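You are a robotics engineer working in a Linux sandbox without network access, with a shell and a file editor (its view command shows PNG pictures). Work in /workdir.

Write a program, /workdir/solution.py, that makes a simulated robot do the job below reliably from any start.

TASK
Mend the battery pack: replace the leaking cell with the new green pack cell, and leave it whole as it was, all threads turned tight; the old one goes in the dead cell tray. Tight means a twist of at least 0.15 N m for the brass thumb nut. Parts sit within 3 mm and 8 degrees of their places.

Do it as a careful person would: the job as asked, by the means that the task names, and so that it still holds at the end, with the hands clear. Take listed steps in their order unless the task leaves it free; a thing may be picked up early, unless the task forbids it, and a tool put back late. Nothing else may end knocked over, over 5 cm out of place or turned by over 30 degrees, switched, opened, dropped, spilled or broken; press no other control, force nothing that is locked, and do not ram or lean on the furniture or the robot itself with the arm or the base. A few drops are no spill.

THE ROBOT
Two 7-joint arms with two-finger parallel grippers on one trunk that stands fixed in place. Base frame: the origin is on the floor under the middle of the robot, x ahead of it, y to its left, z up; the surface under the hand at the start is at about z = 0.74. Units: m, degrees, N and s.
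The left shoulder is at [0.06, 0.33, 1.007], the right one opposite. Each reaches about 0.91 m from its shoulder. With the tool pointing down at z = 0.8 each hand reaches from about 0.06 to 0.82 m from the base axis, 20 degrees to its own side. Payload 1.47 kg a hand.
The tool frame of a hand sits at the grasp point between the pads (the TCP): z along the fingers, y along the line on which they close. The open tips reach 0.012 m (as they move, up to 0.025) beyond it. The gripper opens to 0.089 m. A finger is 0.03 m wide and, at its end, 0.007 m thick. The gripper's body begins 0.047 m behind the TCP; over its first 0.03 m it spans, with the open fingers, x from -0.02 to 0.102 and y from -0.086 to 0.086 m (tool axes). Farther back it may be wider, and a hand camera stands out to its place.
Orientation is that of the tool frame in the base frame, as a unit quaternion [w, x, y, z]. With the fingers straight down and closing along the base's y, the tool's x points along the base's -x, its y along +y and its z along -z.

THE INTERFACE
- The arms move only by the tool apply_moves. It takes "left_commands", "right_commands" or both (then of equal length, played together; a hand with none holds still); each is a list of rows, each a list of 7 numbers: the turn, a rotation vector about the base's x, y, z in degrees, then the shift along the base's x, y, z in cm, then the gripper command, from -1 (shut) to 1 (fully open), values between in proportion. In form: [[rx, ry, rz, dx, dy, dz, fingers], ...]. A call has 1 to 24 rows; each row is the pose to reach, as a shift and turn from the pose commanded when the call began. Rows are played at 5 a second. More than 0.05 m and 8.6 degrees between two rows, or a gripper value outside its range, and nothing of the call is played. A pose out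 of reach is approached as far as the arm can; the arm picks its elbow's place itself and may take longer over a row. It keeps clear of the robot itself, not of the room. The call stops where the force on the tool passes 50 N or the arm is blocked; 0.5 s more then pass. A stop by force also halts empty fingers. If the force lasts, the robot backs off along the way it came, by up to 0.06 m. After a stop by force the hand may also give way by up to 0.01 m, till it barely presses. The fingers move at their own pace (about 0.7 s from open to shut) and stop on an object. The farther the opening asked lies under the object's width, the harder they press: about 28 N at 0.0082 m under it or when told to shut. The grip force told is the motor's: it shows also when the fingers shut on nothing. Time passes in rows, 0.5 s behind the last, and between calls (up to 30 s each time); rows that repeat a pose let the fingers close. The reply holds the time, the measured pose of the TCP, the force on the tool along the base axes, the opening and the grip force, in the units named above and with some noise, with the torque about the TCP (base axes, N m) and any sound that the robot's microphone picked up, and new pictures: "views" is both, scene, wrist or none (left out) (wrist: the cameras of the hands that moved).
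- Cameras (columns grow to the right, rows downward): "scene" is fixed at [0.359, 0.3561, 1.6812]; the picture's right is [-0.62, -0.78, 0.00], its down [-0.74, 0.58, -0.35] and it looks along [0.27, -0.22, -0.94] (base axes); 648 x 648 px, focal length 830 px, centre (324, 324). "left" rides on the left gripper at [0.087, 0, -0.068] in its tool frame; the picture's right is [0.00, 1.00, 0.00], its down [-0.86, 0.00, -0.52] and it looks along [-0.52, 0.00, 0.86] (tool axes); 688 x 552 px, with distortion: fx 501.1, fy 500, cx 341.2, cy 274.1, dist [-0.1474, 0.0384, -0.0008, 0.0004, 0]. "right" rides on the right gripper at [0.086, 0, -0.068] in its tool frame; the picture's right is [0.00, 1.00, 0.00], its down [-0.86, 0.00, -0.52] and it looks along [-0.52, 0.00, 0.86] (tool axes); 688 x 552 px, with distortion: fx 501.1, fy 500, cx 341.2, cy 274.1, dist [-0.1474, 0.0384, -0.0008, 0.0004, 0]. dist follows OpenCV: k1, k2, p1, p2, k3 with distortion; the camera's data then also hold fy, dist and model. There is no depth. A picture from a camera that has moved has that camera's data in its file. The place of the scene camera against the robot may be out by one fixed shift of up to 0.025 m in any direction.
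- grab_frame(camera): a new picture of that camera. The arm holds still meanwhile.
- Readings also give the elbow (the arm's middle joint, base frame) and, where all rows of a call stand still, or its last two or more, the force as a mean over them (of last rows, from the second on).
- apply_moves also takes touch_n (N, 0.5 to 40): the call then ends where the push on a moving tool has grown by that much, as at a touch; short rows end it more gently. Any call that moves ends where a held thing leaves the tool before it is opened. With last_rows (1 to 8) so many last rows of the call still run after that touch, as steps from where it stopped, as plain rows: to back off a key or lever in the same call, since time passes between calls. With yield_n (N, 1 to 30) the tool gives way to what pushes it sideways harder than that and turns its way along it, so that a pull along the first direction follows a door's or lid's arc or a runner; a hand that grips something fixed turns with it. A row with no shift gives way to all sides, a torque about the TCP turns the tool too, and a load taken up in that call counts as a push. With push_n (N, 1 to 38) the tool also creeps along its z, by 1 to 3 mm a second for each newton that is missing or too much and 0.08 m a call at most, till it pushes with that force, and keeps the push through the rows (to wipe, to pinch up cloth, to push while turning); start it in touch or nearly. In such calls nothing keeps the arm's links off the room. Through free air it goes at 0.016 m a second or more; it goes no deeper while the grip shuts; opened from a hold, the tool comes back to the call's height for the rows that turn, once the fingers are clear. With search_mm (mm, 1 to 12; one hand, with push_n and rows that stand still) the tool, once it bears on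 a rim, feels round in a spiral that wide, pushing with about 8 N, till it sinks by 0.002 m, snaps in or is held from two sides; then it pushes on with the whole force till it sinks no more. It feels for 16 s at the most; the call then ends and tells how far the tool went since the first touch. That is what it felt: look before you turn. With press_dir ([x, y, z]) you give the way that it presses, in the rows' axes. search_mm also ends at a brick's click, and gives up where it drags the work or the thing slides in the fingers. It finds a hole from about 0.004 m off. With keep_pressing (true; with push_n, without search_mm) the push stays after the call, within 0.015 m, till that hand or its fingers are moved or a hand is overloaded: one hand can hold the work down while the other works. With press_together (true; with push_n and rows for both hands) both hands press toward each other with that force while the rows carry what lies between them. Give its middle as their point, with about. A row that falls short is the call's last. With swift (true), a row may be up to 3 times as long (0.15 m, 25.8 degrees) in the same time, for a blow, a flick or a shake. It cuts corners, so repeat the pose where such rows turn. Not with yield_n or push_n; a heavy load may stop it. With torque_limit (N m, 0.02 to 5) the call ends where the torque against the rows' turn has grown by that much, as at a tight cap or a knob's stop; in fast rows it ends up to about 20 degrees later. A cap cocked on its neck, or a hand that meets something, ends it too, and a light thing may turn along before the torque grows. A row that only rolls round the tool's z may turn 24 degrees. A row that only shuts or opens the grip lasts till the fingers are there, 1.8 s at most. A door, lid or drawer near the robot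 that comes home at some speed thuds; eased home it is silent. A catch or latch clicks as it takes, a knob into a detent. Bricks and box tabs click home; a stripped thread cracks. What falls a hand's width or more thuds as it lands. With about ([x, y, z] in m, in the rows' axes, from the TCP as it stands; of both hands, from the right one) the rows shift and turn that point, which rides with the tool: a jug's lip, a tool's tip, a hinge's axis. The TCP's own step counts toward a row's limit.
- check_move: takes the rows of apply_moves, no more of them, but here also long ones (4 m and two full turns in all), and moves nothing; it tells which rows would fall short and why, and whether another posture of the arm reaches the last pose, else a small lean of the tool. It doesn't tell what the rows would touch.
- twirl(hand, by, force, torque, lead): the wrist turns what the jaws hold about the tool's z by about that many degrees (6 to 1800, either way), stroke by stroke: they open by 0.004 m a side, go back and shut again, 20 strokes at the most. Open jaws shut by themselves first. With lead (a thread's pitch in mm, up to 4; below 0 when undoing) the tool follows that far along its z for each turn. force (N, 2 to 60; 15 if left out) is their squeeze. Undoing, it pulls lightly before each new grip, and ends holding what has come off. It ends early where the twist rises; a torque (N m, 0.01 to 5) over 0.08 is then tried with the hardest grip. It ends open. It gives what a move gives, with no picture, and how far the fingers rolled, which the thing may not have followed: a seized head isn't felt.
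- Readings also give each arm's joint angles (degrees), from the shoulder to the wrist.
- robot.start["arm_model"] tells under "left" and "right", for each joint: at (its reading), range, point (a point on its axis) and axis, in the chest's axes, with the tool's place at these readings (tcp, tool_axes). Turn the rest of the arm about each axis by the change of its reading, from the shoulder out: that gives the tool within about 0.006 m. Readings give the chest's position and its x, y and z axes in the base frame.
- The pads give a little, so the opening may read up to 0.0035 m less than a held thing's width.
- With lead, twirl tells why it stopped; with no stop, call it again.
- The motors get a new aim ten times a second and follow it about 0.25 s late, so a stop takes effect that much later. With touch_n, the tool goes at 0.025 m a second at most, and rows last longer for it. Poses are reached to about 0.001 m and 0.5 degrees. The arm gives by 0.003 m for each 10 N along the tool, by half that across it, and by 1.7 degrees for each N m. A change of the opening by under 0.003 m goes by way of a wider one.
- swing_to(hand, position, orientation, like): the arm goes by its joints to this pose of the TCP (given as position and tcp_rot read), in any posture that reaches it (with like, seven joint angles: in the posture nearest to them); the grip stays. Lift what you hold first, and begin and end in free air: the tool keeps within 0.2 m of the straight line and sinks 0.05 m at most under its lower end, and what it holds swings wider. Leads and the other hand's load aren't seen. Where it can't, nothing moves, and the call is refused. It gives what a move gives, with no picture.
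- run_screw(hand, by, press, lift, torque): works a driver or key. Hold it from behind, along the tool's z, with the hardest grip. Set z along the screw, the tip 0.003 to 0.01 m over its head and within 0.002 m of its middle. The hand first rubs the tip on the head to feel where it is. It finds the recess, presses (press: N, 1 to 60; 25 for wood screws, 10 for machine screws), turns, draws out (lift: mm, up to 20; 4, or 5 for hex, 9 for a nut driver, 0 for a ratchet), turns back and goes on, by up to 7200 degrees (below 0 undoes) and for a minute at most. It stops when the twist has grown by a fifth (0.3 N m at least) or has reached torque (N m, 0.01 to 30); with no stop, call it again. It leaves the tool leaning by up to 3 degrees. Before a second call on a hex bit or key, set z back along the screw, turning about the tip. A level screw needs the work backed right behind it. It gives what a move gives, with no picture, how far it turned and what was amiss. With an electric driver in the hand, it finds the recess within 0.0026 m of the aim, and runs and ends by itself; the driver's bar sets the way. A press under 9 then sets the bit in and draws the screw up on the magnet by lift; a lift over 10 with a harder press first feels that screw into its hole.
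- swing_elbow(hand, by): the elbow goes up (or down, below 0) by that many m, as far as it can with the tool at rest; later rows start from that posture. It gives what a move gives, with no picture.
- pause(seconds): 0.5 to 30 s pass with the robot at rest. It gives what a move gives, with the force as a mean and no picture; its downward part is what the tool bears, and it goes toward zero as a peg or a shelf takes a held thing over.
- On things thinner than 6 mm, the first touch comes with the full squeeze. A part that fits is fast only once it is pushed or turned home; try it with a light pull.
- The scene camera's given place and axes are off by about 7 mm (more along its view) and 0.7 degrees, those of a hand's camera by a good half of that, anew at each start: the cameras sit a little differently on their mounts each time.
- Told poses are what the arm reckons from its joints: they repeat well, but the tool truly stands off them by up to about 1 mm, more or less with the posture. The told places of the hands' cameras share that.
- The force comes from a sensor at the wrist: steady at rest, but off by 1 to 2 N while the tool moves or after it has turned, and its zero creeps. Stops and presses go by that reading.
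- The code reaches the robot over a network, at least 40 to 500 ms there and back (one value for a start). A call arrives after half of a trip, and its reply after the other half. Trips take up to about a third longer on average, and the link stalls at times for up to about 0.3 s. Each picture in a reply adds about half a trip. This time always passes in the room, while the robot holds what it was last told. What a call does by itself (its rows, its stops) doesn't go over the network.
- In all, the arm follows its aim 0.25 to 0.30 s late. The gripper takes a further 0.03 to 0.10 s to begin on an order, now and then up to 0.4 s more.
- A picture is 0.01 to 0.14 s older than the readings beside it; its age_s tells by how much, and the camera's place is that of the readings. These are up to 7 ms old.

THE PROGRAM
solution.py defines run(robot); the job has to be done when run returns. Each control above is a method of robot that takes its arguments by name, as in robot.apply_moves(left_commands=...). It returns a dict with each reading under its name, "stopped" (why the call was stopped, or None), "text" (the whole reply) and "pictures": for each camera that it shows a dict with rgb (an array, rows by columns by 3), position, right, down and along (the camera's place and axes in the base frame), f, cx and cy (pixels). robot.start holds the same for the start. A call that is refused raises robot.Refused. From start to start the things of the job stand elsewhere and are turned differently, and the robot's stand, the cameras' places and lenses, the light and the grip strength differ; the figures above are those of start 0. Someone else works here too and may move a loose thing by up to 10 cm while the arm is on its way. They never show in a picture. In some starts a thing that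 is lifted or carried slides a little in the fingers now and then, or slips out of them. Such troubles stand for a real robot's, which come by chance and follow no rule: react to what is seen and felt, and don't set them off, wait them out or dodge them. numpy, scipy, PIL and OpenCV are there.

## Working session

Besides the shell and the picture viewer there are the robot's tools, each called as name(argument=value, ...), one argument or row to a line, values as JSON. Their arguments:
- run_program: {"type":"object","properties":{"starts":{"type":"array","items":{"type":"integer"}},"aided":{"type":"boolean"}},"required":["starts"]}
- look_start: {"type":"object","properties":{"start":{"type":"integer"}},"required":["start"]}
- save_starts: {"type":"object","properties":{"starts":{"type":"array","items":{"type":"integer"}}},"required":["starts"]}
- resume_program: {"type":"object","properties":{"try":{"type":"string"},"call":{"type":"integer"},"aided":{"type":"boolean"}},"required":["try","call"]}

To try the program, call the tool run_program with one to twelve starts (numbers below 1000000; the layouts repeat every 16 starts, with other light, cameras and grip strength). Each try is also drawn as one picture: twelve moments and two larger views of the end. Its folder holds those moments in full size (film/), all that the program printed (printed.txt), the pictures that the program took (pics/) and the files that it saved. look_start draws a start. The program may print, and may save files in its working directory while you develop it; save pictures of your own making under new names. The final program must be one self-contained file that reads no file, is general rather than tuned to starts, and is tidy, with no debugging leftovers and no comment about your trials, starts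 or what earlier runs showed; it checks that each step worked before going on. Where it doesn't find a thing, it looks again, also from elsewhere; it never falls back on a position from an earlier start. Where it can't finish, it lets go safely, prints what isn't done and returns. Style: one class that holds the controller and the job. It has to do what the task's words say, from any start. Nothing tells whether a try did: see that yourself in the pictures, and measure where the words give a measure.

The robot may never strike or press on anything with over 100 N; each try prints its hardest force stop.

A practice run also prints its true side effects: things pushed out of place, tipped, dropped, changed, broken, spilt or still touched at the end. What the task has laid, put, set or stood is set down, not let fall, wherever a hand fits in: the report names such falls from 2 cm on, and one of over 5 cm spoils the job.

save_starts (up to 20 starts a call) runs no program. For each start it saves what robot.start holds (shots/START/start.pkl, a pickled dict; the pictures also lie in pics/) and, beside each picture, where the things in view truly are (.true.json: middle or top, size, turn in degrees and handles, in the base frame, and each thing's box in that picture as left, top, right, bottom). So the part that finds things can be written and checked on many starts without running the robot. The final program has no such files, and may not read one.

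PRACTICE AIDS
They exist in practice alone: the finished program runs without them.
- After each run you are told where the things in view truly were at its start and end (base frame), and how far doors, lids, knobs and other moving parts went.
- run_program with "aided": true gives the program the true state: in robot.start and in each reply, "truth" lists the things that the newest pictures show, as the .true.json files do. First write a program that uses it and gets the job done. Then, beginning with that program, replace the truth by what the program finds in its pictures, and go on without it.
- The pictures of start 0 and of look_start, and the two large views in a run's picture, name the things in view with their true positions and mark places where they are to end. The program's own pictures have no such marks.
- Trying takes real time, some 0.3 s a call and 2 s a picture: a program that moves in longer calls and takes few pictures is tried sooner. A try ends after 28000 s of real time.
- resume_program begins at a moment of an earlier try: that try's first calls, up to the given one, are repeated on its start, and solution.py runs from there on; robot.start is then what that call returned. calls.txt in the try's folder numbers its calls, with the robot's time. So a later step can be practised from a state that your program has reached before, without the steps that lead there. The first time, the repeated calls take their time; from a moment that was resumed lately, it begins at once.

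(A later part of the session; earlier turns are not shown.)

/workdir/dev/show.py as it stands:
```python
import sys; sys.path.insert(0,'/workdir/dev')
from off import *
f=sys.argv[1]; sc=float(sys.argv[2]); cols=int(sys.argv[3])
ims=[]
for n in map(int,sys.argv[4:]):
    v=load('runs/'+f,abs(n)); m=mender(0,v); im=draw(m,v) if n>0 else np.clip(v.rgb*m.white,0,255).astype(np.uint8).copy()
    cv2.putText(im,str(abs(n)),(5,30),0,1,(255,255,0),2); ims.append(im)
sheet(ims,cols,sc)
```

```bash
cd /workdir && sed -n 1,270p src/f_job.py
```

```text
    # Keeping track

    def look(self, thing, view=None):
        """Measures a loose thing anew; tells how far from its last place it now is."""
        before, view = thing.place, view or self.snap()
        fit = self.fit(self.group(thing), [view], thing.slack)
        if fit.support > 0.3:
            thing.place = fit.pose
        elif thing.rests or not self.note(thing, self.find(thing, [view])):
            thing.lost = True
            raise RuntimeError(f'the {thing.name} is not where it was')
        return apart(before, thing.place)

    def examine(self, thing, place):
        """Looks for a thing about a place from up to three sides; tells whether it is there."""
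        sides, views = np.array_split(WORKING_YAWS, 3), []
        for yaws in sorted(sides, key=lambda yaws: abs(yaws.mean() - self.yaw(self.hand()))):
            self.travel(self.viewpoint(place, 0.2, yaws[2:5]))
            views.append(self.snap())
            if not thing.rests and self.note(thing, self.find(thing, views[-1:])):
                return True
        return bool(thing.rests) and self.note(thing, self.locate(thing, views))

    def search(self, thing):
        """Looks for a thing about its last place, then from all the lookouts."""
        if not self.held:
            self.fingers(0.06)
        if thing.rests:
            self.leave(thing, None)
        thing.lost = True
        if thing.place is not None and self.examine(thing, thing.place):
            return
        for lookout in LOOKOUTS:
            self.travel(lookout)
            place = (self.locate if thing.rests else self.find)(thing, [self.snap()])
            if place is not None and self.examine(thing, place):
                return
        raise RuntimeError(f'the {thing.name} is nowhere to be seen')

    def retrace(self, part):
        """Finds a lost part and tells apart whether it stands on the table or sits in its place."""
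        self.search(part)
        x, y, z = (inv(self.base.place @ part.home) @ part.place)[:3, 3]
        if self.upright(part):
            part.place = frame(*part.place[:2, 3], self.table, self.yaw(part.place))
        elif np.hypot(x, y) < 0.003 and z < part.entry - 0.004 and part.place[2, 2] > 0.99:
            part.on, part.place = 'pack', raised(part.home, max(z, 0))

    def gauge(self, view):
        """Measures how the held thing sits in the fingers, in which it may have slid."""
        slides = [(0, 0), *product((0, -0.006, 0.006), (-0.004, -0.009, -0.014))]
        still, *slid = [self.fit([self.held], [view], IN_HAND, self.hand() @ frame(x, 0, z) @ self.held.place)
                        for x, z in slides]
        best = max(slid, key=lambda fit: fit.score)
        fit = best if best.score > still.score + 0.15 * abs(still.score) + 6 else still
        if fit.support > 0.3:
            self.held.place = inv(self.hand()) @ fit.pose

    def gap(self, part):
        """How far a part is above its place in the pack."""
        return (inv(self.base.place @ part.home) @ self.pose(part))[2, 3]

    def share(self, view, solid, mask):
        """How much of a solid's picture lies in the mask."""
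        inside = self.covered(view, [solid]) & ~self.covered(view, view.fingers, 7)
        return (inside & mask).sum() / max(inside.sum(), 1)

    # Handling

    def reach_for(self, thing, fitting=False):
        """Brings the open fingers round a thing, following it if it has moved."""
        loose = self.base if thing.on == 'pack' else thing
        self.fingers(self.span(thing))
        grasp = self.grasp(thing, fitting)
        for _ in range(5):
            self.travel(raised(self.pose(thing) @ grasp, 0.065))
            moved = self.look(loose)
            if moved < 0.015:
                self.settle(raised(self.pose(thing) @ grasp, 0.065))
                touched = self.creep(self.pose(thing) @ grasp)
                moved = self.look(loose)
                if moved < 0.003:
                    if not touched:
                        self.settle(self.pose(thing) @ grasp)
                    elif apart(self.hand(), self.pose(thing) @ grasp) > 0.003:
                        if loose is thing:
                            thing.lost = True
                            thing.snags.append(obstacle(hand_solids(self.span(thing))[:2], self.hand()))
                        raise RuntimeError(f'something is in the way of the {thing.name}')
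                    return
                self.move(raised(self.hand(), 0.065))
            if moved > 0.015:
                grasp = self.grasp(thing, fitting)
        raise RuntimeError(f'the {thing.name} keeps moving')

    def grip(self, thing):
        """Shuts the fingers on a thing; gives the load that the empty hand bore."""
        load = self.load()
        self.fingers(0)
        if abs(self.reading['left_grip_width'] - thing.width) > 0.004:
            self.fingers(thing.opening)
            thing.lost = True
            raise RuntimeError(f'the fingers missed the {thing.name}')
        return load

    def take(self, thing):
        """Notes that the gripped thing now goes with the hand, square between the fingers."""
        place = inv(self.hand()) @ self.pose(thing)
        thing.place = frame(place[0, 3], 0, place[2, 3], 0, pitch_of(place)) @ frame(yaw=180 * (place[1, 1] < 0))
        thing.on, thing.snags, self.held = 'hand', [], thing

    def release(self, on):
        thing = self.held
        self.leave(thing, on)
        self.fingers(thing.opening)

    def pick_up(self, part, fitting=False):
        """Takes a part from the table or out of the pack and lifts it clear."""
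        source = part.on
        if source == 'pack' and part.clipped:
            self.hold_down(part)
        if source == 'pack' and part.colour == 'brass':
            load = self.unscrew(part)
        else:
            self.reach_for(part, fitting)
            load = self.grip(part)
        start = self.hand()
        height = 0.03 if self.lowest(part, self.pose(part)) < 0.003 else PACK_TOP + 0.012
        self.take(part)
        if self.feel(0.02, 20) or self.load() - load > 3:
            self.creep(start)
            self.release(source)
            raise RuntimeError(f'the {part.name} does not come off')
        self.move(raised(self.hand(), max(height - self.lowest(part, self.pose(part)), 0)), step=0.012)

    def set_down(self, goal):
        """Lowers the held thing until it rests, with the hand near goal, and lets go."""
        thing = self.held
        spot = goal @ thing.place
        self.travel(raised(goal, 0.035))
        self.gauge(self.snap())
        goal = spot @ inv(thing.place)
        self.settle(raised(goal, 0.035))
        if self.creep(raised(goal, 0.014)):
            self.ground &= self.relief([thing]) == 0
            raise RuntimeError(f'there is no room to set the {thing.name} down')
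        if not self.feel(-0.026, 2.5):
            raise RuntimeError(f'the {thing.name} found nothing to rest on')
        self.release('table')
        thing.place = spot
        self.move(raised(self.hand(), 0.04), step=0.015)

    def park(self):
        """Sets the held part down on free table, as nearly upright as the hand can lean."""
        part = self.held
        self.gauge(self.snap())
        self.set_down(self.choose(*self.parking(part)))
        part.lost = part.place[2, 2] < 0.999
        part.place = frame(*part.place[:2, 3], self.table, self.yaw(part.place))

    def hold_down(self, part):
        """Has the right hand press on the pack's floor, out of the way of the part's grasp."""
        def grasp():
            return self.pose(part) @ self.grasp(part)

        if self.right_hand and self.can_reach(left=grasp()):
            return
        self.let_up()
        self.travel(self.viewpoint(self.base.place, 0.2))
        self.look(self.base)
        for stance in self.stances()[self.attempt::4][:15]:
            self.right_hand = obstacle(hand_solids(0), stance)
            if self.can_reach(left=grasp(), right=stance):
                break
        else:
            self.right_hand = None
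            raise RuntimeError('the right hand cannot get at the pack')
        self.opening['right'] = 0
        self.tuck([self.hand()])
        for back, rise in ((0.13, 0.05), (0.02, 0.03)):
            self.move(raised(stance @ frame(z=back), rise), 'right')
        if self.creep(raised(stance, 0.012), 'right') or not self.feel(-0.018, 3, 'right'):
            self.let_up()
            raise RuntimeError("the right hand missed the pack's floor")
        self.play([((0, 0, 0), (0, 0, 0))] * 6, 'right',
                  push_n=30, press_dir=[0, 0, -1], keep_pressing=True)

    def let_up(self):
        """Takes the right hand out of the pack and back to its rest."""
        if self.right_hand:
            stance = self.right_hand.place
            self.tuck([self.hand()])
            if apart(self.hand('right'), stance) < 0.025:
                self.play([((0, 0, 0), (0, 0, rise)) for rise in np.arange(1, 10) * 0.005], 'right')
            if apart(self.hand('right'), stance) < 0.12:
                self.move(raised(stance @ frame(z=0.13), 0.05), 'right')
            self.move(RIGHT_REST, 'right')
            self.right_hand = None

    def seat(self, part):
        """Brings the held part down on its place in the pack and pushes it home."""
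        slack = THREAD_LENGTH + 0.0025 if part.colour == 'brass' else 0.003
        for nudge in ((0, 0), (0, 0), (0.0015, 0), (-0.0015, 0), (0, 0.0015), (0, -0.0015)):
            home = frame(*nudge) @ part.home

            def goal(rise):
                return raised(self.base.place @ home @ inv(part.place), rise)

            high, low = PACK_TOP + 0.012 - home[2, 3], part.entry + 0.003
            self.travel(goal(high))
            self.aim(part)
            self.settle(goal(high))
            if not self.creep(goal(low)):
                self.aim(part)
                self.settle(goal(low))
                self.feel(-low - 0.003 - part.force / 1500, part.force)
                if self.gap(part) < slack:
                    return
            self.move(raised(self.hand(), high - self.gap(part)), step=0.008)
        raise RuntimeError(f'the {part.name} does not go into its place')

    def aim(self, part):
        """Measures the held part and, unless that hides it, the pack."""
        view = self.snap()
        self.gauge(view)
        if part is not self.cover:
            self.look(self.base, view)
        if part.colour == 'brass':
            # The cover has play, so it doesn't tell exactly where the studs are.
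            cover, fit = self.pose(self.cover), self.fit([self.studs], [view], self.studs.slack, reaches=(8, 4, 3))
            if fit.support > 0.4:
                self.base.place, self.cover.place = fit.pose, inv(fit.pose) @ cover

    def touch_top(self, part, force):
        """Presses on a part with the shut fingertips; gives the height of its top over the due one."""
        top = part.home @ frame(z=max(solid[:, 2].max() for solid, _ in part.shape) + FINGERTIP)
        goal = frame(*(self.base.place @ top)[:3, 3], self.yaw(self.hand()))
        self.move(raised(goal, 0.012))
        self.fingers(0)
        if not self.feel(-0.02 - force / 1500, force):
            raise RuntimeError(f'the {part.name} is not to be felt')
        height = (self.hand() - goal)[2, 3]
        self.move(raised(goal, 0.02), step=0.01)
        return height

    def confirm(self, part):
        """Feels whether a part is all the way down in its place."""
        height = self.touch_top(part, part.force)
        part.seated = -0.003 < height < 0.0012
        part.place = part.home if part.seated else raised(part.home, max(height, 0))
        if not part.seated:
            raise RuntimeError(f'the {part.name} does not sit in its place')

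    def comes_off(self, nut, load):
        """Pulls lightly on a gripped nut that is at the end of its thread; tells whether it follows."""
        if self.gap(nut) < THREAD_LENGTH - 1e-4:
            return False
        start = self.hand()
        if self.feel(0.004, 3.5 + max(load - self.load(), 0)) or self.load() - load > 1.8:
            self.settle(start)
            return False
        nut.place = raised(nut.place, 0.004)
        return True

    def unscrew(self, nut):
        """Turns a nut off its stud and ends holding it; gives the load that the empty hand bore."""
        low, high = self.sweep(nut)
        lead = (high - low) / 360 * THREAD_PITCH
        self.reach_for(nut)
        for stroke in range(int(2 * THREAD_LENGTH / lead)):
```

```bash
cd /workdir && sed -n 270,530p src/f_job.py; cat src/z_run.py
```

```text
        for stroke in range(int(2 * THREAD_LENGTH / lead)):
            self.rewind(low, high)
            load = self.grip(nut)
            if self.comes_off(nut, load):
                return load
            # A nut that binds at the end of its thread must not take the pack along.
            rise = np.clip(THREAD_LENGTH - self.gap(nut), 0, lead)
            self.roll(high - low, rise, 18 if stroke else 12, torque_limit=0.15 if rise < lead else 1)
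            nut.place = raised(nut.place, rise)
            if self.comes_off(nut, load):
                return load
            self.fingers(nut.opening)
        raise RuntimeError('the thumb nut does not come loose')

    def screw(self, nut):
        """Turns a nut on its stud down until it is tight."""
        low, high = self.sweep(nut)
        stroke = min(high - low, 180)
        first = (low + high + stroke) / 2
        self.reach_for(nut)
        for _ in range(int(1.6 * THREAD_LENGTH / THREAD_PITCH * 360 / stroke)):
            self.rewind(first, first - 1.3 * stroke)
            reply = self.call('twirl', hand='left', by=stroke, force=60, torque=TIGHT,
                              lead=THREAD_PITCH * 1000)
            self.opening['left'] = self.reading['left_grip_width']
            if 'torque asked' in (reply['stopped'] or ''):
                break
        else:
            nut.seated = False
        self.fingers(nut.opening)
        self.move(raised(self.hand(), 0.04))
        nut.place = nut.home if nut.seated else nut.place
        self.search(self.base)
        if not nut.seated:
            raise RuntimeError('the thumb nut does not get tight')
        self.travel(raised(self.pose(nut) @ self.grasp(nut), 0.04))
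        self.confirm(nut)

    def slide(self, goal):
        """Slides the closed pack over the table by its handle."""
        self.reach_for(self.cover)
        self.grip(self.cover)
        self.move(goal @ inv(self.base.place) @ self.hand(), step=0.004)
        self.base.place = goal
        self.fingers(self.cover.opening)
        self.move(raised(self.hand(), 0.065))
        self.look(self.base)

    # The steps of the job

    def survey(self):
        """Maps the table, finds the things and learns how the camera sits on the hand."""
        self.move(RIGHT_REST, 'right')
        self.unfold()
        self.fingers(FULL_OPENING)
        views = []
        for lookout in LOOKOUTS:
            self.move(frame(0.02 * np.sin(2 * self.attempt), -0.01 * self.attempt) @ lookout)
            views.append(self.snap())
        self.balance(views)
        self.base.on, self.base.place = 'table', frame(z=-1)
        self.carve(views)
        if not self.note(self.base, self.find(self.base, views, 0.4)):
            raise RuntimeError('the pack is nowhere to be seen')
        self.carve(views)
        near = []
        for yaws in np.array_split(WORKING_YAWS, 3):
            self.travel(self.viewpoint(self.base.place, 0.17, [yaws[len(yaws) // 2]]))
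            near.append(self.snap())
        self.calibrate(near, views)
        self.travel(raised(self.pose(self.cover) @ self.grasp(self.cover), 0.05))
        self.table += self.touch_top(self.cover, 2.5)
        self.base.place[2, 3] = self.table
        self.calibrate(near, views)
        self.carve(views + near)
        for thing in (self.tray, self.new_cell):
            if not self.note(thing, self.find(thing, views + near)):
                self.search(thing)
        self.carve(views + near)
        self.origin = self.base.place

    def calibrate(self, near, far):
        """Fits the pack's place and the camera's mount to several views at once."""
        for views in (near, near + far):
            fit = self.fit(self.group(self.base), views, STANDING, mount_slack=ON_MOUNT)
            self.base.place = fit.pose
        if fit.support < 0.6:
            self.mount = np.eye(4)
            raise RuntimeError('the views of the pack do not agree')

    def draw_near(self):
        """Slides the pack a little toward the shoulder if the arm barely reaches a nut."""
        shifts = np.array([shift for shift in product(np.arange(-6, 7) * 0.005, repeat=2) if norm(shift) < 0.034])
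        places = np.array([frame(*shift) @ self.origin for shift in shifts])
        reach = np.min([self.reach(places @ nut.home @ frame(z=nut.grip + 0.02)) for nut in self.nuts], 0)
        room = self.clearance(self.field(self.others(self.group(self.base))), places,
                              lattice([self.base.body]))
        best = np.argmax(np.minimum(reach, 0.015) + np.minimum(room, 0.004) - 0.1 * norm(shifts, axis=1))
        if shifts[best].any():
            self.slide(places[best])

    def push_back(self):
        """Slides the pack back to where it stood if the work has shifted or turned it."""
        x, y, _, yaw, _, _ = figures(inv(self.origin) @ self.base.place)
        if np.hypot(x, y) > 0.012 or abs(yaw) > 8:
            self.slide(self.origin)

    def take_off(self, part):
        """Sees to it that a part stands upright and free on the table, wherever it is now."""
        for _ in range(7):
            if part.lost:
                self.retrace(part)
            if self.upright(part) and not part.snags:
                return
            self.pick_up(part)
            self.park()
        raise RuntimeError(f'the {part.name} does not stand upright')

    def inspect_cells(self):
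        """Finds which cell leaks and which way round each one lies, by its red band."""
        self.fingers(0.06)
        self.travel(self.viewpoint(self.base.place, 0.14 + 0.01 * self.attempt))
        view = self.snap()
        self.look(self.base, view)
        (body, _), (band, _), _ = CELL['shape']
        slots = []
        for y in SLOTS:
            homes = [frame(0, y, 0.012, yaw) for yaw in (0, 180)]
            red = [self.share(view, placed(self.base.place @ home, band), self.tinted(view, 'red'))
                   for home in homes]
            home = homes[np.argmax(red)]
            green = self.share(view, placed(self.base.place @ home, body), self.tinted(view, 'green'))
            slots.append((green, abs(red[0] - red[1]), home))
        slots.sort(key=lambda slot: slot[0])
        if slots[0][0] > slots[1][0] / 2 or slots[0][1] < 0.1:
            raise RuntimeError('the leaking cell cannot be told from the others')
        for cell, (_, _, home) in zip((self.old_cell, *self.good_cells), slots):
            cell.on, cell.home, cell.place = 'pack', home, home
        self.new_cell.home = self.old_cell.home

    def discard(self, cell):
        """Lays the cell in the tray."""
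        if cell.on != 'pack' and self.in_tray(cell):
            return
        if cell.lost:
            self.retrace(cell)
        self.pick_up(cell)
        self.let_up()
        self.travel(self.viewpoint(self.tray.place, 0.15))
        self.look(self.tray)
        level = TRAY_FLOOR + CELL_RADIUS
        poses = np.array([
            self.tray.place @ frame(x, 0, level + 0.033 * np.sin(np.radians(abs(pitch))), yaw, pitch, roll)
            @ frame(z=-CELL_RADIUS) @ inv(cell.place)
            for x, yaw, pitch, roll in product((0, -0.014, 0.014), (0, 180), (0, -10, 10, -18, 18), (0, -8, 8))])
        field = self.field(self.others([cell, self.tray]))
        self.set_down(self.choose(poses, self.merit(field, poses, self.body(cell.opening))))
        if not self.in_tray(cell):
            cell.lost = True
            raise RuntimeError('the leaking cell is not in the tray')

    def in_tray(self, cell):
        self.fingers(0.06)
        self.travel(self.viewpoint(self.tray.place, 0.15))
        view = self.snap()
        self.look(self.tray, view)
        floor = placed(self.tray.place, TRAY['shape'][1][0])
        return self.share(view, floor, self.tinted(view, cell.colour)) > 0.07

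    def put_on(self, part):
        """Fits a part into the pack; one that sits wrong from an earlier attempt comes off first."""
        self.take_off(part)
        self.let_up()
        if part is self.cover:
            self.travel(self.viewpoint(self.base.place, 0.14))
            self.look(self.base)
        self.pick_up(part, fitting=True)
        if part.colour == 'brass':
            yaw = np.mean(self.sweep(part)) + figures(part.place)[3] - figures(self.base.place)[3]
            part.home = frame(*part.home[:3, 3], yaw)
        self.seat(part)
        self.release('pack')
        if part.colour == 'brass':
            part.place, part.seated = raised(part.home, self.gap(part)), True
        else:
            part.place = part.home
            self.confirm(part)

    def fasten(self, nut):
        if nut.lost:
            self.retrace(nut)
            nut.seated = nut.on == 'pack'
        if not nut.seated:
            self.put_on(nut)
        self.screw(nut)

    def withdraw(self):
        self.let_up()
        self.move(raised(self.hand(), max(self.table + 0.2 - self.hand()[2, 3], 0)))

    def recover(self):
        """Frees the hands, and finds the pack and the tray again if they have gone missing."""
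        if not self.held and self.opening['left'] == 0:
            self.fingers(self.reading['left_grip_width'] + 0.005)
        self.move(raised(self.hand(), max(self.table + 0.17 - self.hand()[2, 3], 0)), step=0.01)
        self.let_up()
        for thing in (self.base, self.tray):
            if thing.lost:
                self.search(thing)
        if self.held:
            part = self.held
            self.park()
            part.lost = True

    def steps(self):
        layers = [*self.nuts, self.cover, self.board, *self.bars]
        return [
            ('look the table over', self.survey),
            ('draw the pack near', self.draw_near),
            *[(f'take off the {part.name}', partial(self.take_off, part)) for part in layers],
            ('find the leaking cell', self.inspect_cells),
            ('put the leaking cell in the tray', partial(self.discard, self.old_cell)),
            *[(f'fit the {part.name}', partial(self.put_on, part))
              for part in (self.new_cell, *self.bars, self.board, self.cover)],
            *[('tighten the thumb nut', partial(self.fasten, nut)) for nut in (*self.nuts, self.nuts[0])],
            ('push the pack back', self.push_back),
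            ('draw the hands back', self.withdraw)]

    def persist(self, label, step):
        """Runs a step until it works, eight times at the most; tells whether it did."""
        for self.attempt in range(8):
            try:
                if self.attempt:
                    self.recover()
                step()
                return True
            except (RuntimeError, self.robot.Refused) as trouble:
                print(f'Trying to {label}: {trouble}')
        return False

    def mend(self):
        steps = self.steps()
        while steps and self.persist(*steps[0]):
            steps.pop(0)
        if steps:
            self.persist('let go', self.give_up)
            print('Not done:', ', '.join(label for label, _ in steps))
        else:
            print('The pack is mended.')

    def give_up(self):
        self.base.lost = self.tray.lost = False
        self.recover()
        self.withdraw()
def run(robot):
    PackMender(robot).mend()
```

```bash
cd /workdir && cat src/c_see.py src/d_map.py
```

```text
    # Where things are

    def pose(self, thing):
        if thing.on == 'pack':
            return self.base.place @ thing.place
        return self.hand() @ thing.place if thing.on == 'hand' else thing.place

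    def leave(self, thing, on):
        """Notes that a thing now rests, where it is, on the table, the pack or who knows what."""
        pose = self.pose(thing)
        thing.on, thing.place = on, inv(self.base.place) @ pose if on == 'pack' else pose
        if thing is self.held:
            self.held = None

    def note(self, thing, pose):
        """Notes that a loose thing was found in this pose, if there is one; tells whether there is."""
        if pose is not None:
            thing.on, thing.place, thing.lost = 'table', pose, False
        return pose is not None

    def lowest(self, thing, pose):
        """The height over the table of the thing's lowest point in that pose."""
        return min(placed(pose, solid)[:, 2].min() for solid, _ in thing.shape) - self.table

    def upright(self, part):
        """Whether a part stands flat on the table."""
        return abs(placed(self.pose(part), part.body * (1, 1, 0))[:, 2] - self.table).max() < 0.003

    def group(self, thing):
        """The thing and all that moves with it."""
        return [thing] + [part for part in self.things if thing is self.base and part.on == 'pack']

    def solids(self, things):
        return [(placed(self.pose(thing), solid), colour)
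                for thing in things if thing.on for solid, colour in thing.shape]

    def others(self, things):
        everything = self.things + [self.right_hand] * bool(self.right_hand)
        return [other for other in everything if not any(other is thing for thing in things)]

    # Seeing

    def snap(self):
        picture = self.call('grab_frame', camera='left')['pictures']['left']
        camera = frame(*picture['position'])
        axes = np.transpose([picture['right'], picture['down'], picture['along']])
        camera[:3, :3] = Rotation.from_matrix(axes).as_matrix()
        fingers = [placed(self.hand(), solid)
                   for solid in hand_solids(self.reading['left_grip_width'])[:8]]
        return SimpleNamespace(
            rgb=picture['rgb'].astype(np.float32), camera=camera, fingers=fingers, mixes={},
            focus=np.array([picture['f'], picture.get('fy', picture['f'])]),
            centre=np.array([picture['cx'], picture['cy']]),
            dist=np.array(picture.get('dist', np.zeros(5))))

    def project(self, view, points, mount=None):
        camera = view.camera @ (self.mount if mount is None else mount)
        local = (points - camera[:3, 3]) @ camera[:3, :3]
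        x, y = np.moveaxis(local[..., :2] / np.maximum(local[..., 2:], 0.005), -1, 0)
        square = np.minimum(x * x + y * y, 1.5)
        k1, k2, p1, p2, k3 = view.dist
        scale = 1 + square * (k1 + square * (k2 + square * k3))
        x_near, y_near = np.clip(x, -1.2, 1.2), np.clip(y, -1.2, 1.2)
        cross = 2 * x_near * y_near
        bent = [x * scale + p1 * cross + p2 * (square + 2 * x_near ** 2),
                y * scale + p2 * cross + p1 * (square + 2 * y_near ** 2)]
        return np.stack(bent, -1) * view.focus + view.centre

    def on_level(self, view, pixels, height):
        """The places at that height over the table which the pixels show."""
        camera = view.camera @ self.mount
        flat = (np.reshape(pixels, (-1, 1, 2)) - view.centre) / view.focus
        flat = cv2.undistortPoints(flat, np.eye(3), view.dist)[:, 0]
        rays = np.c_[flat, np.ones(len(flat))] @ camera[:3, :3].T
        drop = self.table + height - camera[2, 3]
        return camera[:2, 3] + rays[:, :2] * drop / np.minimum(rays[:, 2:], -0.05)

    def outline(self, view, solid):
        """Points about four pixels apart on a solid's silhouette, and its direction there."""
        camera = view.camera @ self.mount
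        local = (solid - camera[:3, 3]) @ camera[:3, :3]
        flat = local[:, :2] / np.maximum(local[:, 2:], 0.005) * view.focus
        hull = cv2.convexHull(flat.astype(np.float32), returnPoints=False).ravel()
        ahead = np.roll(hull, -1)
        counts = np.clip(norm(flat[ahead] - flat[hull], axis=1) // 4, 1, 60).astype(int)
        sides = np.repeat(solid[ahead] - solid[hull], counts, 0)
        shares = np.concatenate([(np.arange(count) + 0.5) / count for count in counts])
        return np.repeat(solid[hull], counts, 0) + sides * shares[:, None], sides

    def paint(self, mask, pixels, rim=0):
        polygon = [np.round(np.clip(pixels, -9999, 9999)).astype(np.int32)]
        cv2.fillPoly(mask, polygon, 1)
        if rim:
            cv2.polylines(mask, polygon, True, 1, 2 * rim)

    def covered(self, view, solids, rim=0):
        """The mask of the pixels that the solids take up."""
        mask = np.zeros(view.rgb.shape[:2], np.uint8)
        for solid in solids:
            self.paint(mask, self.project(view, self.outline(view, solid)[0]), rim)
        return mask > 0

    def tinted(self, view, colour):
        """The mask of the pixels that have this colour."""
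        if 'hsv' not in view.mixes:
            even = cv2.GaussianBlur(view.rgb * self.white.astype(np.float32), (0, 0), 1)
            view.mixes['hsv'] = cv2.split(cv2.cvtColor(even, cv2.COLOR_RGB2HSV))
        hue, saturation, value = view.mixes['hsv']
        if colour == 'dark':
            return value < 85
        _, (low, high), least = COLOURS[colour]
        return ((hue - low) % 360 < high - low) & (saturation > least) & (value > 25)

    def edges(self, view, pose, shape, front, reach):
        """Looks across the unhidden outline of a shape for the edges of its colours.

        Gives for each point of the outline: the point, the outward direction in the picture,
        the pixel of the edge, whether there is one and whether the point can be seen.
        """
        hidden = self.covered(view, view.fingers, 7).astype(np.uint8)
        own, size = np.zeros_like(hidden), np.array(hidden.shape[::-1])
        middle = shape[0][0].mean(0)
        centre = placed(pose, middle)
        facing = np.sign(pose[:3, 2] @ (view.camera[:3, 3] - centre))
        eye = placed(inv(pose), view.camera[:3, 3])
        # Higher solids hide lower ones, and nearer ones those of the same height.
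        layers = [(centre[2] + np.max(facing * (solid - middle)[:, 2]) - 1e-4 * norm(solid.mean(0) - eye),
                   placed(pose, solid), colour, own) for solid, colour in shape]
        layers += [(solid[:, 2].max(), solid, None, hidden) for solid in front]
        marks = []
        for _, solid, colour, mask in sorted(layers, key=lambda layer: -layer[0]):
            points, sides = self.outline(view, solid)
            pixels = self.project(view, points)
            if colour:
                along = self.project(view, points + 1e-3 * sides) - pixels
                out = along[:, ::-1] * (1, -1) / (norm(along, axis=1, keepdims=True) + 1e-12)
                column, row = np.clip(pixels, 0, size - 1).astype(int).T
                inside = np.all((pixels > 3) & (pixels < size - 4), 1)
                offset, found = self.steepest(view, colour, pixels, out, reach)
                mark = (points, out, pixels + out * offset[:, None], found,
                        inside & (hidden[row, column] == 0))
                marks.append([entry[own[row, column] == 0] for entry in mark])
            self.paint(mask, pixels, 2)
        return [np.concatenate(column) for column in zip(*marks)]

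    def steepest(self, view, colour, pixels, out, reach):
        """How far out from each pixel the colour falls off most, and whether it clearly does."""
        if colour not in view.mixes:
            mix = view.rgb @ (COLOURS[colour][0] * self.white).astype(np.float32)
            view.mixes[colour] = cv2.GaussianBlur(mix, (0, 0), 0.8)
        offsets = np.arange(-reach - 2, reach + 3)
        grid = (pixels[:, None] + out[:, None] * offsets[:, None]).astype(np.float32)
        line = cv2.remap(view.mixes[colour], grid, None, cv2.INTER_LINEAR,
                         borderMode=cv2.BORDER_REPLICATE)
        fall = (line[:, :-2] - line[:, 2:]) / 2
        best = np.argmax(fall[:, 1:-1], 1) + 1
        before, peak, after = (fall[np.arange(len(fall)), best + k] for k in (-1, 0, 1))
        fine = np.clip((before - after) / np.minimum(2 * (before - 2 * peak + after), -1e-6), -1, 1)
        return best - 1 - reach + fine, (peak > 4) & (peak >= before) & (peak >= after)

    def fit(self, things, views, slack, start=None, mount_slack=(0,) * 6, reaches=(16, 8, 4, 3)):
        """Shifts a rigid group of things until its outlines lie on the edges in the views.

        Gives the first thing's pose, the share of the visible outline that lies on an edge, the
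        share of the outline that is visible and a score by which to compare fits. With
        mount_slack it also corrects the camera.
        """
        first = things[0]
        start = self.pose(first) if start is None else start
        shape = [(placed(np.eye(4) if thing is first else thing.place, solid), colour)
                 for thing in things for solid, colour in thing.shape]
        front = [solid for solid, _ in self.solids(self.others(things))]
        mount, scale = self.mount, np.r_[slack, mount_slack]
        state, nudges = np.zeros(12), 1e-3 * np.eye(12)[scale > 0]
        axes = frame(*placed(start, first.middle), np.degrees(np.arctan2(-start[0, 1], start[1, 1])))
        rest = inv(axes) @ start

        def poses(state):
            return axes @ frame(*(state * scale)[:6]) @ rest, mount @ frame(*(state * scale)[6:])

        def misses(state):
            pose, camera = poses(state)
            return np.concatenate([
                ((self.project(view, placed(pose, points), camera) - edge) * out).sum(1)
                for view, (points, out, edge) in zip(views, marks)])

        for reach in reaches:
            pose, self.mount = poses(state)
            marks, visible = [], []
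            for view in views:
                points, out, edge, found, seen = self.edges(view, pose, shape, front, reach)
                used = found & seen
                marks.append((placed(inv(pose), points[used]), out[used], edge[used]))
                visible += list(seen)
            for soft in (reach, reach / 3, max(reach / 8, 0.6)):
                miss = misses(state)
                slope = np.array([misses(state + nudge) - miss for nudge in nudges]) * 1e3
                weighted = slope / (1 + (miss / soft) ** 2)
                state[scale > 0] -= np.linalg.solve(weighted @ slope.T + 4 * np.eye(len(slope)),
                                                    weighted @ miss + 4 * state[scale > 0])
        pose, self.mount = poses(state)
        hits = np.sum(abs(misses(state)) < 1.5)
        return SimpleNamespace(pose=pose, support=hits / max(np.sum(visible), 25),
                               seen=np.mean(visible), score=hits - 0.3 * np.sum(visible))

    def patches(self, thing, view, colour):
        """The mask of the pixels in a colour that no other known thing accounts for."""
        same = [solid for solid, tint in self.solids(self.others(self.group(thing))) if tint == colour]
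        return self.tinted(view, colour) & ~self.covered(view, same + view.fingers, 4)

    def guesses(self, thing, view):
        """Poses in which the thing could stand on the table, from patches of its colour and size."""
        shell = self.cover if thing is self.base and self.cover.on == 'pack' else thing
        mask = self.patches(thing, view, shell.colour).astype(np.uint8)
        mask = cv2.morphologyEx(mask, cv2.MORPH_CLOSE, np.ones((5, 5)))
        body = shell.body if shell is thing else placed(shell.place, shell.body)
        size, middle = np.ptp(body, axis=0), (body.min(0) + body.max(0)) / 2
        wanted = np.sort(size[:2])
        for contour in cv2.findContours(mask, cv2.RETR_EXTERNAL, cv2.CHAIN_APPROX_NONE)[0]:
            places = self.on_level(view, contour, middle[2]).astype(np.float32)
            centre, sides, angle = cv2.minAreaRect(places)
            if np.all((np.sort(sides) > 0.65 * wanted) & (np.sort(sides) < 1.3 * wanted + size[2])):
                angle += 90 * (sides[0] < sides[1])
                for turn in (0, 180) if wanted[1] > 1.3 * wanted[0] else (0, 90, 180, 270):
                    yield frame(*centre, self.table, angle + turn) @ frame(-middle[0])

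    def find(self, thing, views, least=0.55):
        """The pose of a thing that stands anywhere on the table in the views, or None."""
        inland = self.distances(self.ground)
        fits = [self.fit(self.group(thing), [view], thing.slack, guess)
                for view in views for guess in self.guesses(thing, view)
                if inland[self.cell_of(guess[:3, 3])] < thing.body[:, 1].max() + 0.015]
        fits = [fit for fit in fits if fit.support > least and fit.seen > 0.5]
        return max(fits, key=lambda fit: fit.support * (1 + fit.seen)).pose if fits else None

    def likelihood(self, part, view):
        """For each pixel, how much it speaks for or against showing the part."""
        weights = np.select([self.covered(view, view.fingers, 4), self.tinted(view, part.colour)],
                            [0, 0.3], -1).astype(np.float32)
        mask = self.patches(part, view, part.colour).astype(np.uint8)
        largest = norm(np.ptp(part.body, axis=0)) * view.focus[0] / (view.camera[2, 3] - self.table - 0.1)
        for contour in cv2.findContours(mask, cv2.RETR_EXTERNAL, cv2.CHAIN_APPROX_NONE)[0]:
            if 5 < np.ptp(contour, axis=0).max() < largest:
                cv2.fillConvexPoly(weights, cv2.convexHull(contour), 1)
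        return cv2.GaussianBlur(weights, (0, 0), 2)

    def tumbles(self, part, views):
        """Poses at any height and tilt in which a part covers patches of its colour in all views."""
        random, body = np.random.default_rng(self.attempt), part.body - part.middle
        ends, radius = body[random.integers(len(body), size=(2, 80))], norm(body, axis=1).max()
        points = ends[0] + (ends[1] - ends[0]) * random.random((80, 1)) ** 3
        tops = np.maximum(self.relief(self.others([part])), np.minimum(self.room, 0.03))
        tops = cv2.dilate(tops, np.ones((int(2 * radius / MAP_CELL),) * 2)) + 0.008
        offshore = self.distances(self.ground) > 0.03
        weights, seeds = [self.likelihood(part, view) for view in views], []
        for view, weight in zip(views, weights):
            pixels = np.argwhere(weight > 0.5)[:, ::-1]
            if len(pixels):
                heights = part.middle[2] + np.maximum(random.uniform(-0.04, 0.08, (1500, 1)), 0)
                places = self.on_level(view, random.choice(pixels, 1500), heights)
                seeds += list(np.c_[places, self.table + heights, random.uniform(0, 360, 1500)])

        def rate(rows):
            turns = Rotation.from_euler('ZYX', rows[:, 3:], degrees=True).as_matrix()
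            low = rows[:, 2] + (turns[:, 2] @ body.T).min(1) - self.table
            rows[:, 2] += np.clip(low, 0, tops[self.cell_of(rows)]) - low
            world = rows[:, None, :3] + points @ turns.transpose(0, 2, 1)
            return -1e3 * offshore[self.cell_of(rows)] + sum(
                cv2.remap(weight, self.project(view, world).astype(np.float32), None, cv2.INTER_NEAREST).mean(1)
                / norm(rows[:, :3] - view.camera[:3, 3], axis=1) for view, weight in zip(views, weights))

        for pitch in part.rests if seeds else ():
            rows = np.c_[seeds, np.tile((pitch, 0), (len(seeds), 1))]
            rows = rows[np.argsort(-rate(rows))[:100:5]]
            for spread in 0.75 ** np.arange(12):
                steps = random.normal(size=(len(rows), 60, 6)) * random.integers(2, size=(len(rows), 60, 6))
                steps[:, 0] = 0
                brood = rows[:, None] + steps * spread * (*[0.25 * radius] * 3, 15, 120 * radius, 120 * radius)
                rows = brood[range(len(rows)), rate(brood.reshape(-1, 6)).reshape(-1, 60).argmax(1)]
            rows = rows[np.argsort(-rate(rows))[:10:2]]
            for row, turn in product(rows[rate(rows) > 0], (0, 180)):
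                yield frame(*row) @ frame(yaw=turn) @ frame(*-part.middle)

    def locate(self, part, views):
        """The pose of a part that lies anyhow in the views, or None."""
        fits = [self.fit([part], views, FALLEN, start, reaches=(24, 16, 8, 4, 3))
                for start in self.tumbles(part, views)]
        fits = [fit for fit in fits
                if fit.support > 0.5 and fit.seen > 0.3 and self.lowest(part, fit.pose) > -0.0025]
        if not fits:
            return None
        pose = max(fits, key=lambda fit: fit.score).pose
        if part.slender:
            pose = frame(*placed(pose, part.middle), *figures(pose)[3:5]) @ frame(*-part.middle)
        return pose
    # The map

    def cell_of(self, points):
        index = np.floor((points[..., :2] - MAP_CORNER) / MAP_CELL).astype(int)
        return tuple(np.moveaxis(np.clip(index, 0, np.array(MAP_SHAPE) - 1), -1, 0))

    def distances(self, mask):
        """How far each cell of the map is from the mask."""
        return cv2.distanceTransform((~mask).astype(np.uint8), cv2.DIST_L2, 3) * MAP_CELL

    def balance(self, views):
        """Sets the gains that make the table a medium grey."""
        pixels = np.vstack([cv2.blur(view.rgb, (7, 7))[::7, ::7].reshape(-1, 3) for view in views])
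        pixels = pixels[(pixels.min(1) > 0.7 * pixels.max(1)) & (pixels.mean(1) > 60)]
        tint = np.median(pixels / pixels[:, 1:2], 0)
        self.white = 150 / np.median(pixels[:, 1]) / tint

    def bare(self, view):
        """The mask of the pixels that show the bare table."""
        even = view.rgb * self.white.astype(np.float32)
        red, green, blue = cv2.split(np.log(cv2.GaussianBlur(even, (0, 0), 2.5) + 6))
        sharp = cv2.GaussianBlur(even[..., 1], (0, 0), 1.2)
        rough = cv2.morphologyEx(sharp, cv2.MORPH_GRADIENT, np.ones((3, 3))) > 0.14 * sharp
        grey = (abs(red - blue) < 0.04) & (abs(red + blue - 2 * green) < 0.06)
        mask = (grey & (sharp > 70) & (sharp < 240) & ~rough).astype(np.uint8)
        mask = cv2.morphologyEx(mask, cv2.MORPH_OPEN, np.ones((9, 9)))
        _, labels, stats, _ = cv2.connectedComponentsWithStats(mask)
        large = (stats[:, cv2.CC_STAT_AREA] > 12000)[labels] & (mask > 0)
        return cv2.erode(large.astype(np.uint8), np.ones((5, 5))) > 0

    def carve(self, views):
        """Maps the bare table, and how high all else can be, from the sight lines to the table."""
        rows, columns = np.mgrid[1:MAP_SHAPE[0]:3, 1:MAP_SHAPE[1]:3]
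        places = MAP_CORNER + (np.dstack([rows, columns]) + 0.5) * MAP_CELL
        room = np.ones(rows.shape, np.float32)
        for view in views:
            bare = self.bare(view).astype(np.uint8)
            for height in np.arange(0, min(0.25, view.camera[2, 3] - self.table - 0.05), 0.01):
                points = np.dstack([places, np.full(rows.shape, self.table + height)])
                pixels = self.project(view, points).astype(np.float32)
                free = cv2.remap(bare, pixels, None, cv2.INTER_NEAREST) > 0
                room[free] = np.minimum(room[free], height)
        ground = cv2.morphologyEx((room == 0).astype(np.uint8), cv2.MORPH_OPEN, np.ones((2, 2)))
        labels = cv2.connectedComponents(ground)[1]
        ground = (ground > 0) & (labels == np.argmax(np.bincount(labels.ravel(), ground.ravel())))
        columns = np.flatnonzero(ground.sum(0) > 5)
        if not len(columns):
            raise RuntimeError('the table is not to be seen')
        self.wall = MAP_CORNER[1] + 3 * MAP_CELL * (columns[-1] + 1)
        for column in columns:
            room[:np.argmax(ground[:, column]), column] = 0
        # Left of the table is a wall. Elsewhere only the leaflet, which leans back, is taller
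        # than the instruments.
        room[:, :columns[0]] = INSTRUMENT_HEIGHT
        slope = room.copy()
        for row in range(1, len(room)):
            slope[row] = np.minimum(slope[row], slope[row - 1] + 3 * MAP_CELL * LEAFLET_SLOPE)
        limit = np.clip(slope, INSTRUMENT_HEIGHT, LEAFLET_HEIGHT)
        room[:, :columns[-1] + 1] = np.minimum(room, limit)[:, :columns[-1] + 1]
        self.ground, self.room = (np.kron(coarse, np.ones((3, 3), coarse.dtype))
                                  for coarse in (ground, room))
        taken = self.distances(self.relief(self.things) > 0)
        self.ground |= taken == 0
        self.room[taken < 0.012] = 0

    def relief(self, things):
        """The heights of the things' tops, as a map."""
        heights = np.zeros(MAP_SHAPE, np.float32)
        for thing in things:
            layer = np.zeros(MAP_SHAPE, np.float32)
            for solid, _ in self.solids([thing]):
                hull = cv2.convexHull(np.transpose(self.cell_of(solid)[::-1]).astype(np.int32))
                cv2.fillConvexPoly(layer, hull, float(solid[:, 2].max() - self.table))
            heights = np.maximum(heights, layer)
        return heights
```

```bash
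cd /workdir && cat dev/lg.sh dev/f.sh; cat dev/devclass.py; ls runs/025_start2/ ; ls runs/025_start2/v | wc -l; python dev/show.py 025_start2 1 2 46 47 52 53 2>&1 | tail -3
```

```text
#!/bin/bash
# lg.sh run from to : compact log between two call numbers
awk -v a=$2 -v b=$3 '{ if ($1 ~ /^[0-9]+$/) n=$1; if (n>=a && n<=b) print }' /workdir/runs/$1/log.txt | grep -v "check time\|every row is in reach" | sed -E 's/ T[-0-9.e]+ / /; s/<go//; s/ t=[0-9.]+//; s/stopped in row ([0-9]+) \((left|right) hand\):?/r\1/; s/(\.[0-9]{4})[0-9]+/\1/g' | cut -c1-${4:-170}
#!/bin/bash
# f.sh run firstline lastline [width]
sed -n $2,$3p /workdir/runs/$1/log.txt | grep -v "every row is in reach\|tuck<\|examine<\|<examine" | sed -E 's/<go//; s/ t=[0-9.]+//; s/stopped in row ([0-9]+) \((left|right) hand\):?/r\1/; s/ j[-0-9,]+//; s/(<[a-z_]+)<[a-z_<]+/\1/' | cut -c1-${4:-175}
import pickle, time, traceback, os, sys, zlib


def fmt(pose):
    f = figures(pose)
    return f'[{f[0]:.4f} {f[1]:.4f} {f[2]:.4f} | {f[3]:.1f} {f[4]:.1f} {f[5]:.1f}]'


DROPS, SHARE, CHANCE, SEED = 4, 0.7, 0.3, 0


class Dev(PackMender):
    def __init__(self, robot):
        if 'arm_model' not in robot.start:
            robot.start['arm_model'] = {'left': None}
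            robot.start.setdefault('chest position', [0, 0, 1.0071])
        super().__init__(robot)
        self.log = open('log.txt', 'w', buffering=1)
        self.calls = 0
        self.shots = 0
        self.cpu = time.process_time()
        self.rng = np.random.default_rng(int(abs(np.sum(robot.start['right_joint angles']) * 1000 + np.sum(robot.start['left_joint angles']) * 77)) + SEED)
        self.drops = DROPS * (self.rng.random() < SHARE)
        self.fuse = None
        self.quiet = False

    def take(self, thing):
        super().take(thing)
        self.fuse = self.rng.uniform(0.025, 0.28) if self.drops > 0 and self.rng.random() < CHANCE else None

    def play(self, steps, side='left', **options):
        if self.held and self.fuse is not None and side == 'left' and not options:
            way = np.cumsum(norm(np.diff([(0, 0, 0)] + [shift for _, shift in steps], axis=0), axis=1))
            if way[-1] > self.fuse:
                at = int(np.argmax(way > self.fuse))
                rows = self.rows(steps, side)[:at + 3]
                for row in rows[at:]:
                    row[6] = (self.held.width + 0.004) / FULL_OPENING * 2 - 1
                self.say('INJECT', self.held.name, fmt(self.pose(self.held)))
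                self.drops, self.fuse = self.drops - 1, None
                self.call('apply_moves', left_commands=rows)
                return super().play([((0, 0, 0), (0, 0, 0))] * 3)
            self.fuse -= way[-1]
        return super().play(steps, side, **options)

    def locate(self, part, views):
        self.quiet, self.fits = True, []
        pose = super().locate(part, views)
        self.quiet = False
        best = sorted(self.fits, key=lambda fit: -fit.score)[:1]
        self.say(f'   locate {part.name} v{[v.number for v in views]}', 'None' if pose is None else fmt(pose @ frame(*part.middle)), len(self.fits),
                 [f'{fit.support:.2f}/{fit.seen:.2f}/{fit.score:.0f}' for fit in best], self.truth(part))
        self.fits = []
        return pose

    def truth(self, part):
        name = {'cover': 'battery pack cover', 'thumb nut': 'brass thumb nut', 'board': 'protection board', 'clamp bar': 'cell clamp bar', 'new cell': 'green pack cell'}.get(part.name, part.name)
        return [(t['centre'], t['yaw'], t['tilt']) for t in self.reading.get('truth') or [] if t['name'] == name and 'centre' in t]

    def gauge(self, view):
        self.quiet, self.fits, before = True, [], self.held.place
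        super().gauge(view)
        self.quiet = False
        self.say(f'   gauge {self.held.name} v{view.number} {fmt(self.held.place)} d{((self.held.place - before)[:3, 3] * 1000).round(1)} sup {self.fits[0].support:.2f} score {self.fits[0].score:.0f}/{max(f.score for f in self.fits[1:]):.0f}')
        self.fits = []

    def say(self, *words):
        print(*words, file=self.log)

    def who(self):
        names, f = [], sys._getframe(2)
        while f and len(names) < 5:
            if f.f_code.co_name not in ('call', 'play', '<genexpr>', '<listcomp>', 'run', 'snap', 'fit', 'persist', 'mend', 'wrapped', '<module>', '_run_code', '_run_module_as_main'):
                names.append(f.f_code.co_name)
            f = f.f_back
        return '<'.join(names[:4])

    def call(self, control, **arguments):
        spent = time.process_time() - self.cpu
        try:
            reply = super().call(control, **arguments)
        except self.robot.Refused as error:
            self.say('REFUSED', control, error)
            raise
        self.cpu = time.process_time()
        self.calls += 1
        side = 'right' if 'right_commands' in arguments and 'left_commands' not in arguments else 'left'
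        opts = {k: (len(v) if 'commands' in k else v) for k, v in arguments.items()}
        r = self.reading
        if control == 'check_move':
            self.say(f'{self.calls} check', reply['text'][:300].replace('\n', ' | '))
        elif control != 'grab_frame':
            self.say(f"{self.calls} t={r['time_s']} {self.who()} {control if control != 'apply_moves' else ''}{list(opts.values())} {side[0]}{fmt(self.hand(side))} F{r[side + '_force']} T{r[side + '_torque'][2]} w{r[side + '_grip_width']}"
                     + (f' sw{self.elbows([self.hand()])[0][0]:.0f}' if side == 'left' else '') + ' j' + ','.join(f'{a:.0f}' for a in r[side + '_joint angles']) + (f' cpu{spent:.1f}' if spent > 1 else '')
                     + (f" HEARD {reply['heard']}" if reply.get('heard') else '') + (f" STOP {reply['stopped'][:(30 if 'asked' in reply['stopped'] else 200)]}" if reply.get('stopped') else ''))
        return reply

    def snap(self):
        view = super().snap()
        self.shots += 1
        view.number = self.shots
        meta = {k: v for k, v in vars(view).items() if k not in ('rgb', 'mixes')}
        meta.update(truth=self.reading.get('truth'), hand=self.hand(), call=self.calls, state=self.state(small=True))
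        os.makedirs('v', exist_ok=True)
        pickle.dump(meta, open(f'v/{self.shots:03d}.pkl', 'wb'))
        cv2.imwrite(f'v/{self.shots:03d}.png', view.rgb[..., ::-1].astype(np.uint8))
        self.say(f'{self.calls} VIEW {self.shots} {self.who()}')
        return view

    def fit(self, things, views, slack, *args, **options):
        before = self.pose(things[0]) if things[0].on else None
        result = super().fit(things, views, slack, *args, **options)
        if self.quiet:
            self.fits.append(result)
            return result
        self.say(f"   fit {things[0].name}({things[0].on}) v{[v.number for v in views]} {fmt(result.pose)} sup {result.support:.2f} seen {result.seen:.2f}",
                 '' if before is None else 'd ' + fmt(inv(before) @ result.pose))
        return result

    def state(self, small=False):
        skip = ('robot', 'log', 'cpu', 'reading', 'calls', 'shots') + (('room', 'ground', 'views') if small else ())
        return zlib.compress(pickle.dumps({k: v for k, v in vars(self).items() if k not in skip}))

    def persist(self, label, step):
        self.number = getattr(self, 'number', -1) + 1
        if self.number < self.first:
            return True
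        if self.number > self.last:
            raise SystemExit
        self.say(f'== STEP {self.number} {label} call {self.calls} t={self.reading["time_s"]}')
        open(f'state{self.number:02d}_{self.calls}.bin', 'wb').write(self.state())

        def wrapped():
            try:
                step()
            except RuntimeError as error:
                self.say('TROUBLE', error)
                raise
        return super().persist(label, wrapped)

    def recover(self):
        try:
            super().recover()
        except RuntimeError as error:
            self.say('TROUBLE in recover', error)
            raise

    def carve(self, views):
        super().carve(views)
        self.say(f'   wall {self.wall:.3f} ground {self.ground.sum() * MAP_CELL ** 2:.3f}')

    def touch_top(self, part, force):
        height = super().touch_top(part, force)
        self.say(f'   top of {part.name}: {height * 1000:.2f} mm')
        return height

    def release(self, on):
        if on == 'pack':
            self.say(f'   gap of {self.held.name}: {self.gap(self.held) * 1000:.2f} mm')
        super().release(on)

    def share(self, *args):
        share = super().share(*args)
        self.say(f'   share {share:.2f}')
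        return share

    def calibrate(self, near, far):
        super().calibrate(near, far)
        self.say('   mount', fmt(self.mount), 'table', self.table)

    def choose(self, poses, merits):
        pose = super().choose(poses, merits)
        self.say('   chose', fmt(pose), np.sort(merits)[::-1][:4].round(4))
        return pose


def go(robot, last=99, resume=None):
    d = Dev(robot)
    d.first, d.last = 0, last
    if resume:
        vars(d).update(pickle.loads(zlib.decompress(open(resume, 'rb').read())))
        name = os.path.basename(resume)
        d.first, d.last, d.number, d.calls = int(name[5:7]), last, -1, int(name[8:-4])
    try:
        d.mend()
    except SystemExit:
        pass
    except Exception:
        d.say(traceback.format_exc()); print(traceback.format_exc())
    d.say('== END', d.reading['time_s'], 'cpu', time.process_time())
calls.txt
film
film.png
log.txt
pics
printed.txt
solution.py
state00_0.bin
state01_46.bin
state02_46.bin
state03_121.bin
state04_194.bin
state05_226.bin
state06_268.bin
state07_303.bin
state08_340.bin
state09_343.bin
state10_543.bin
v
166
```

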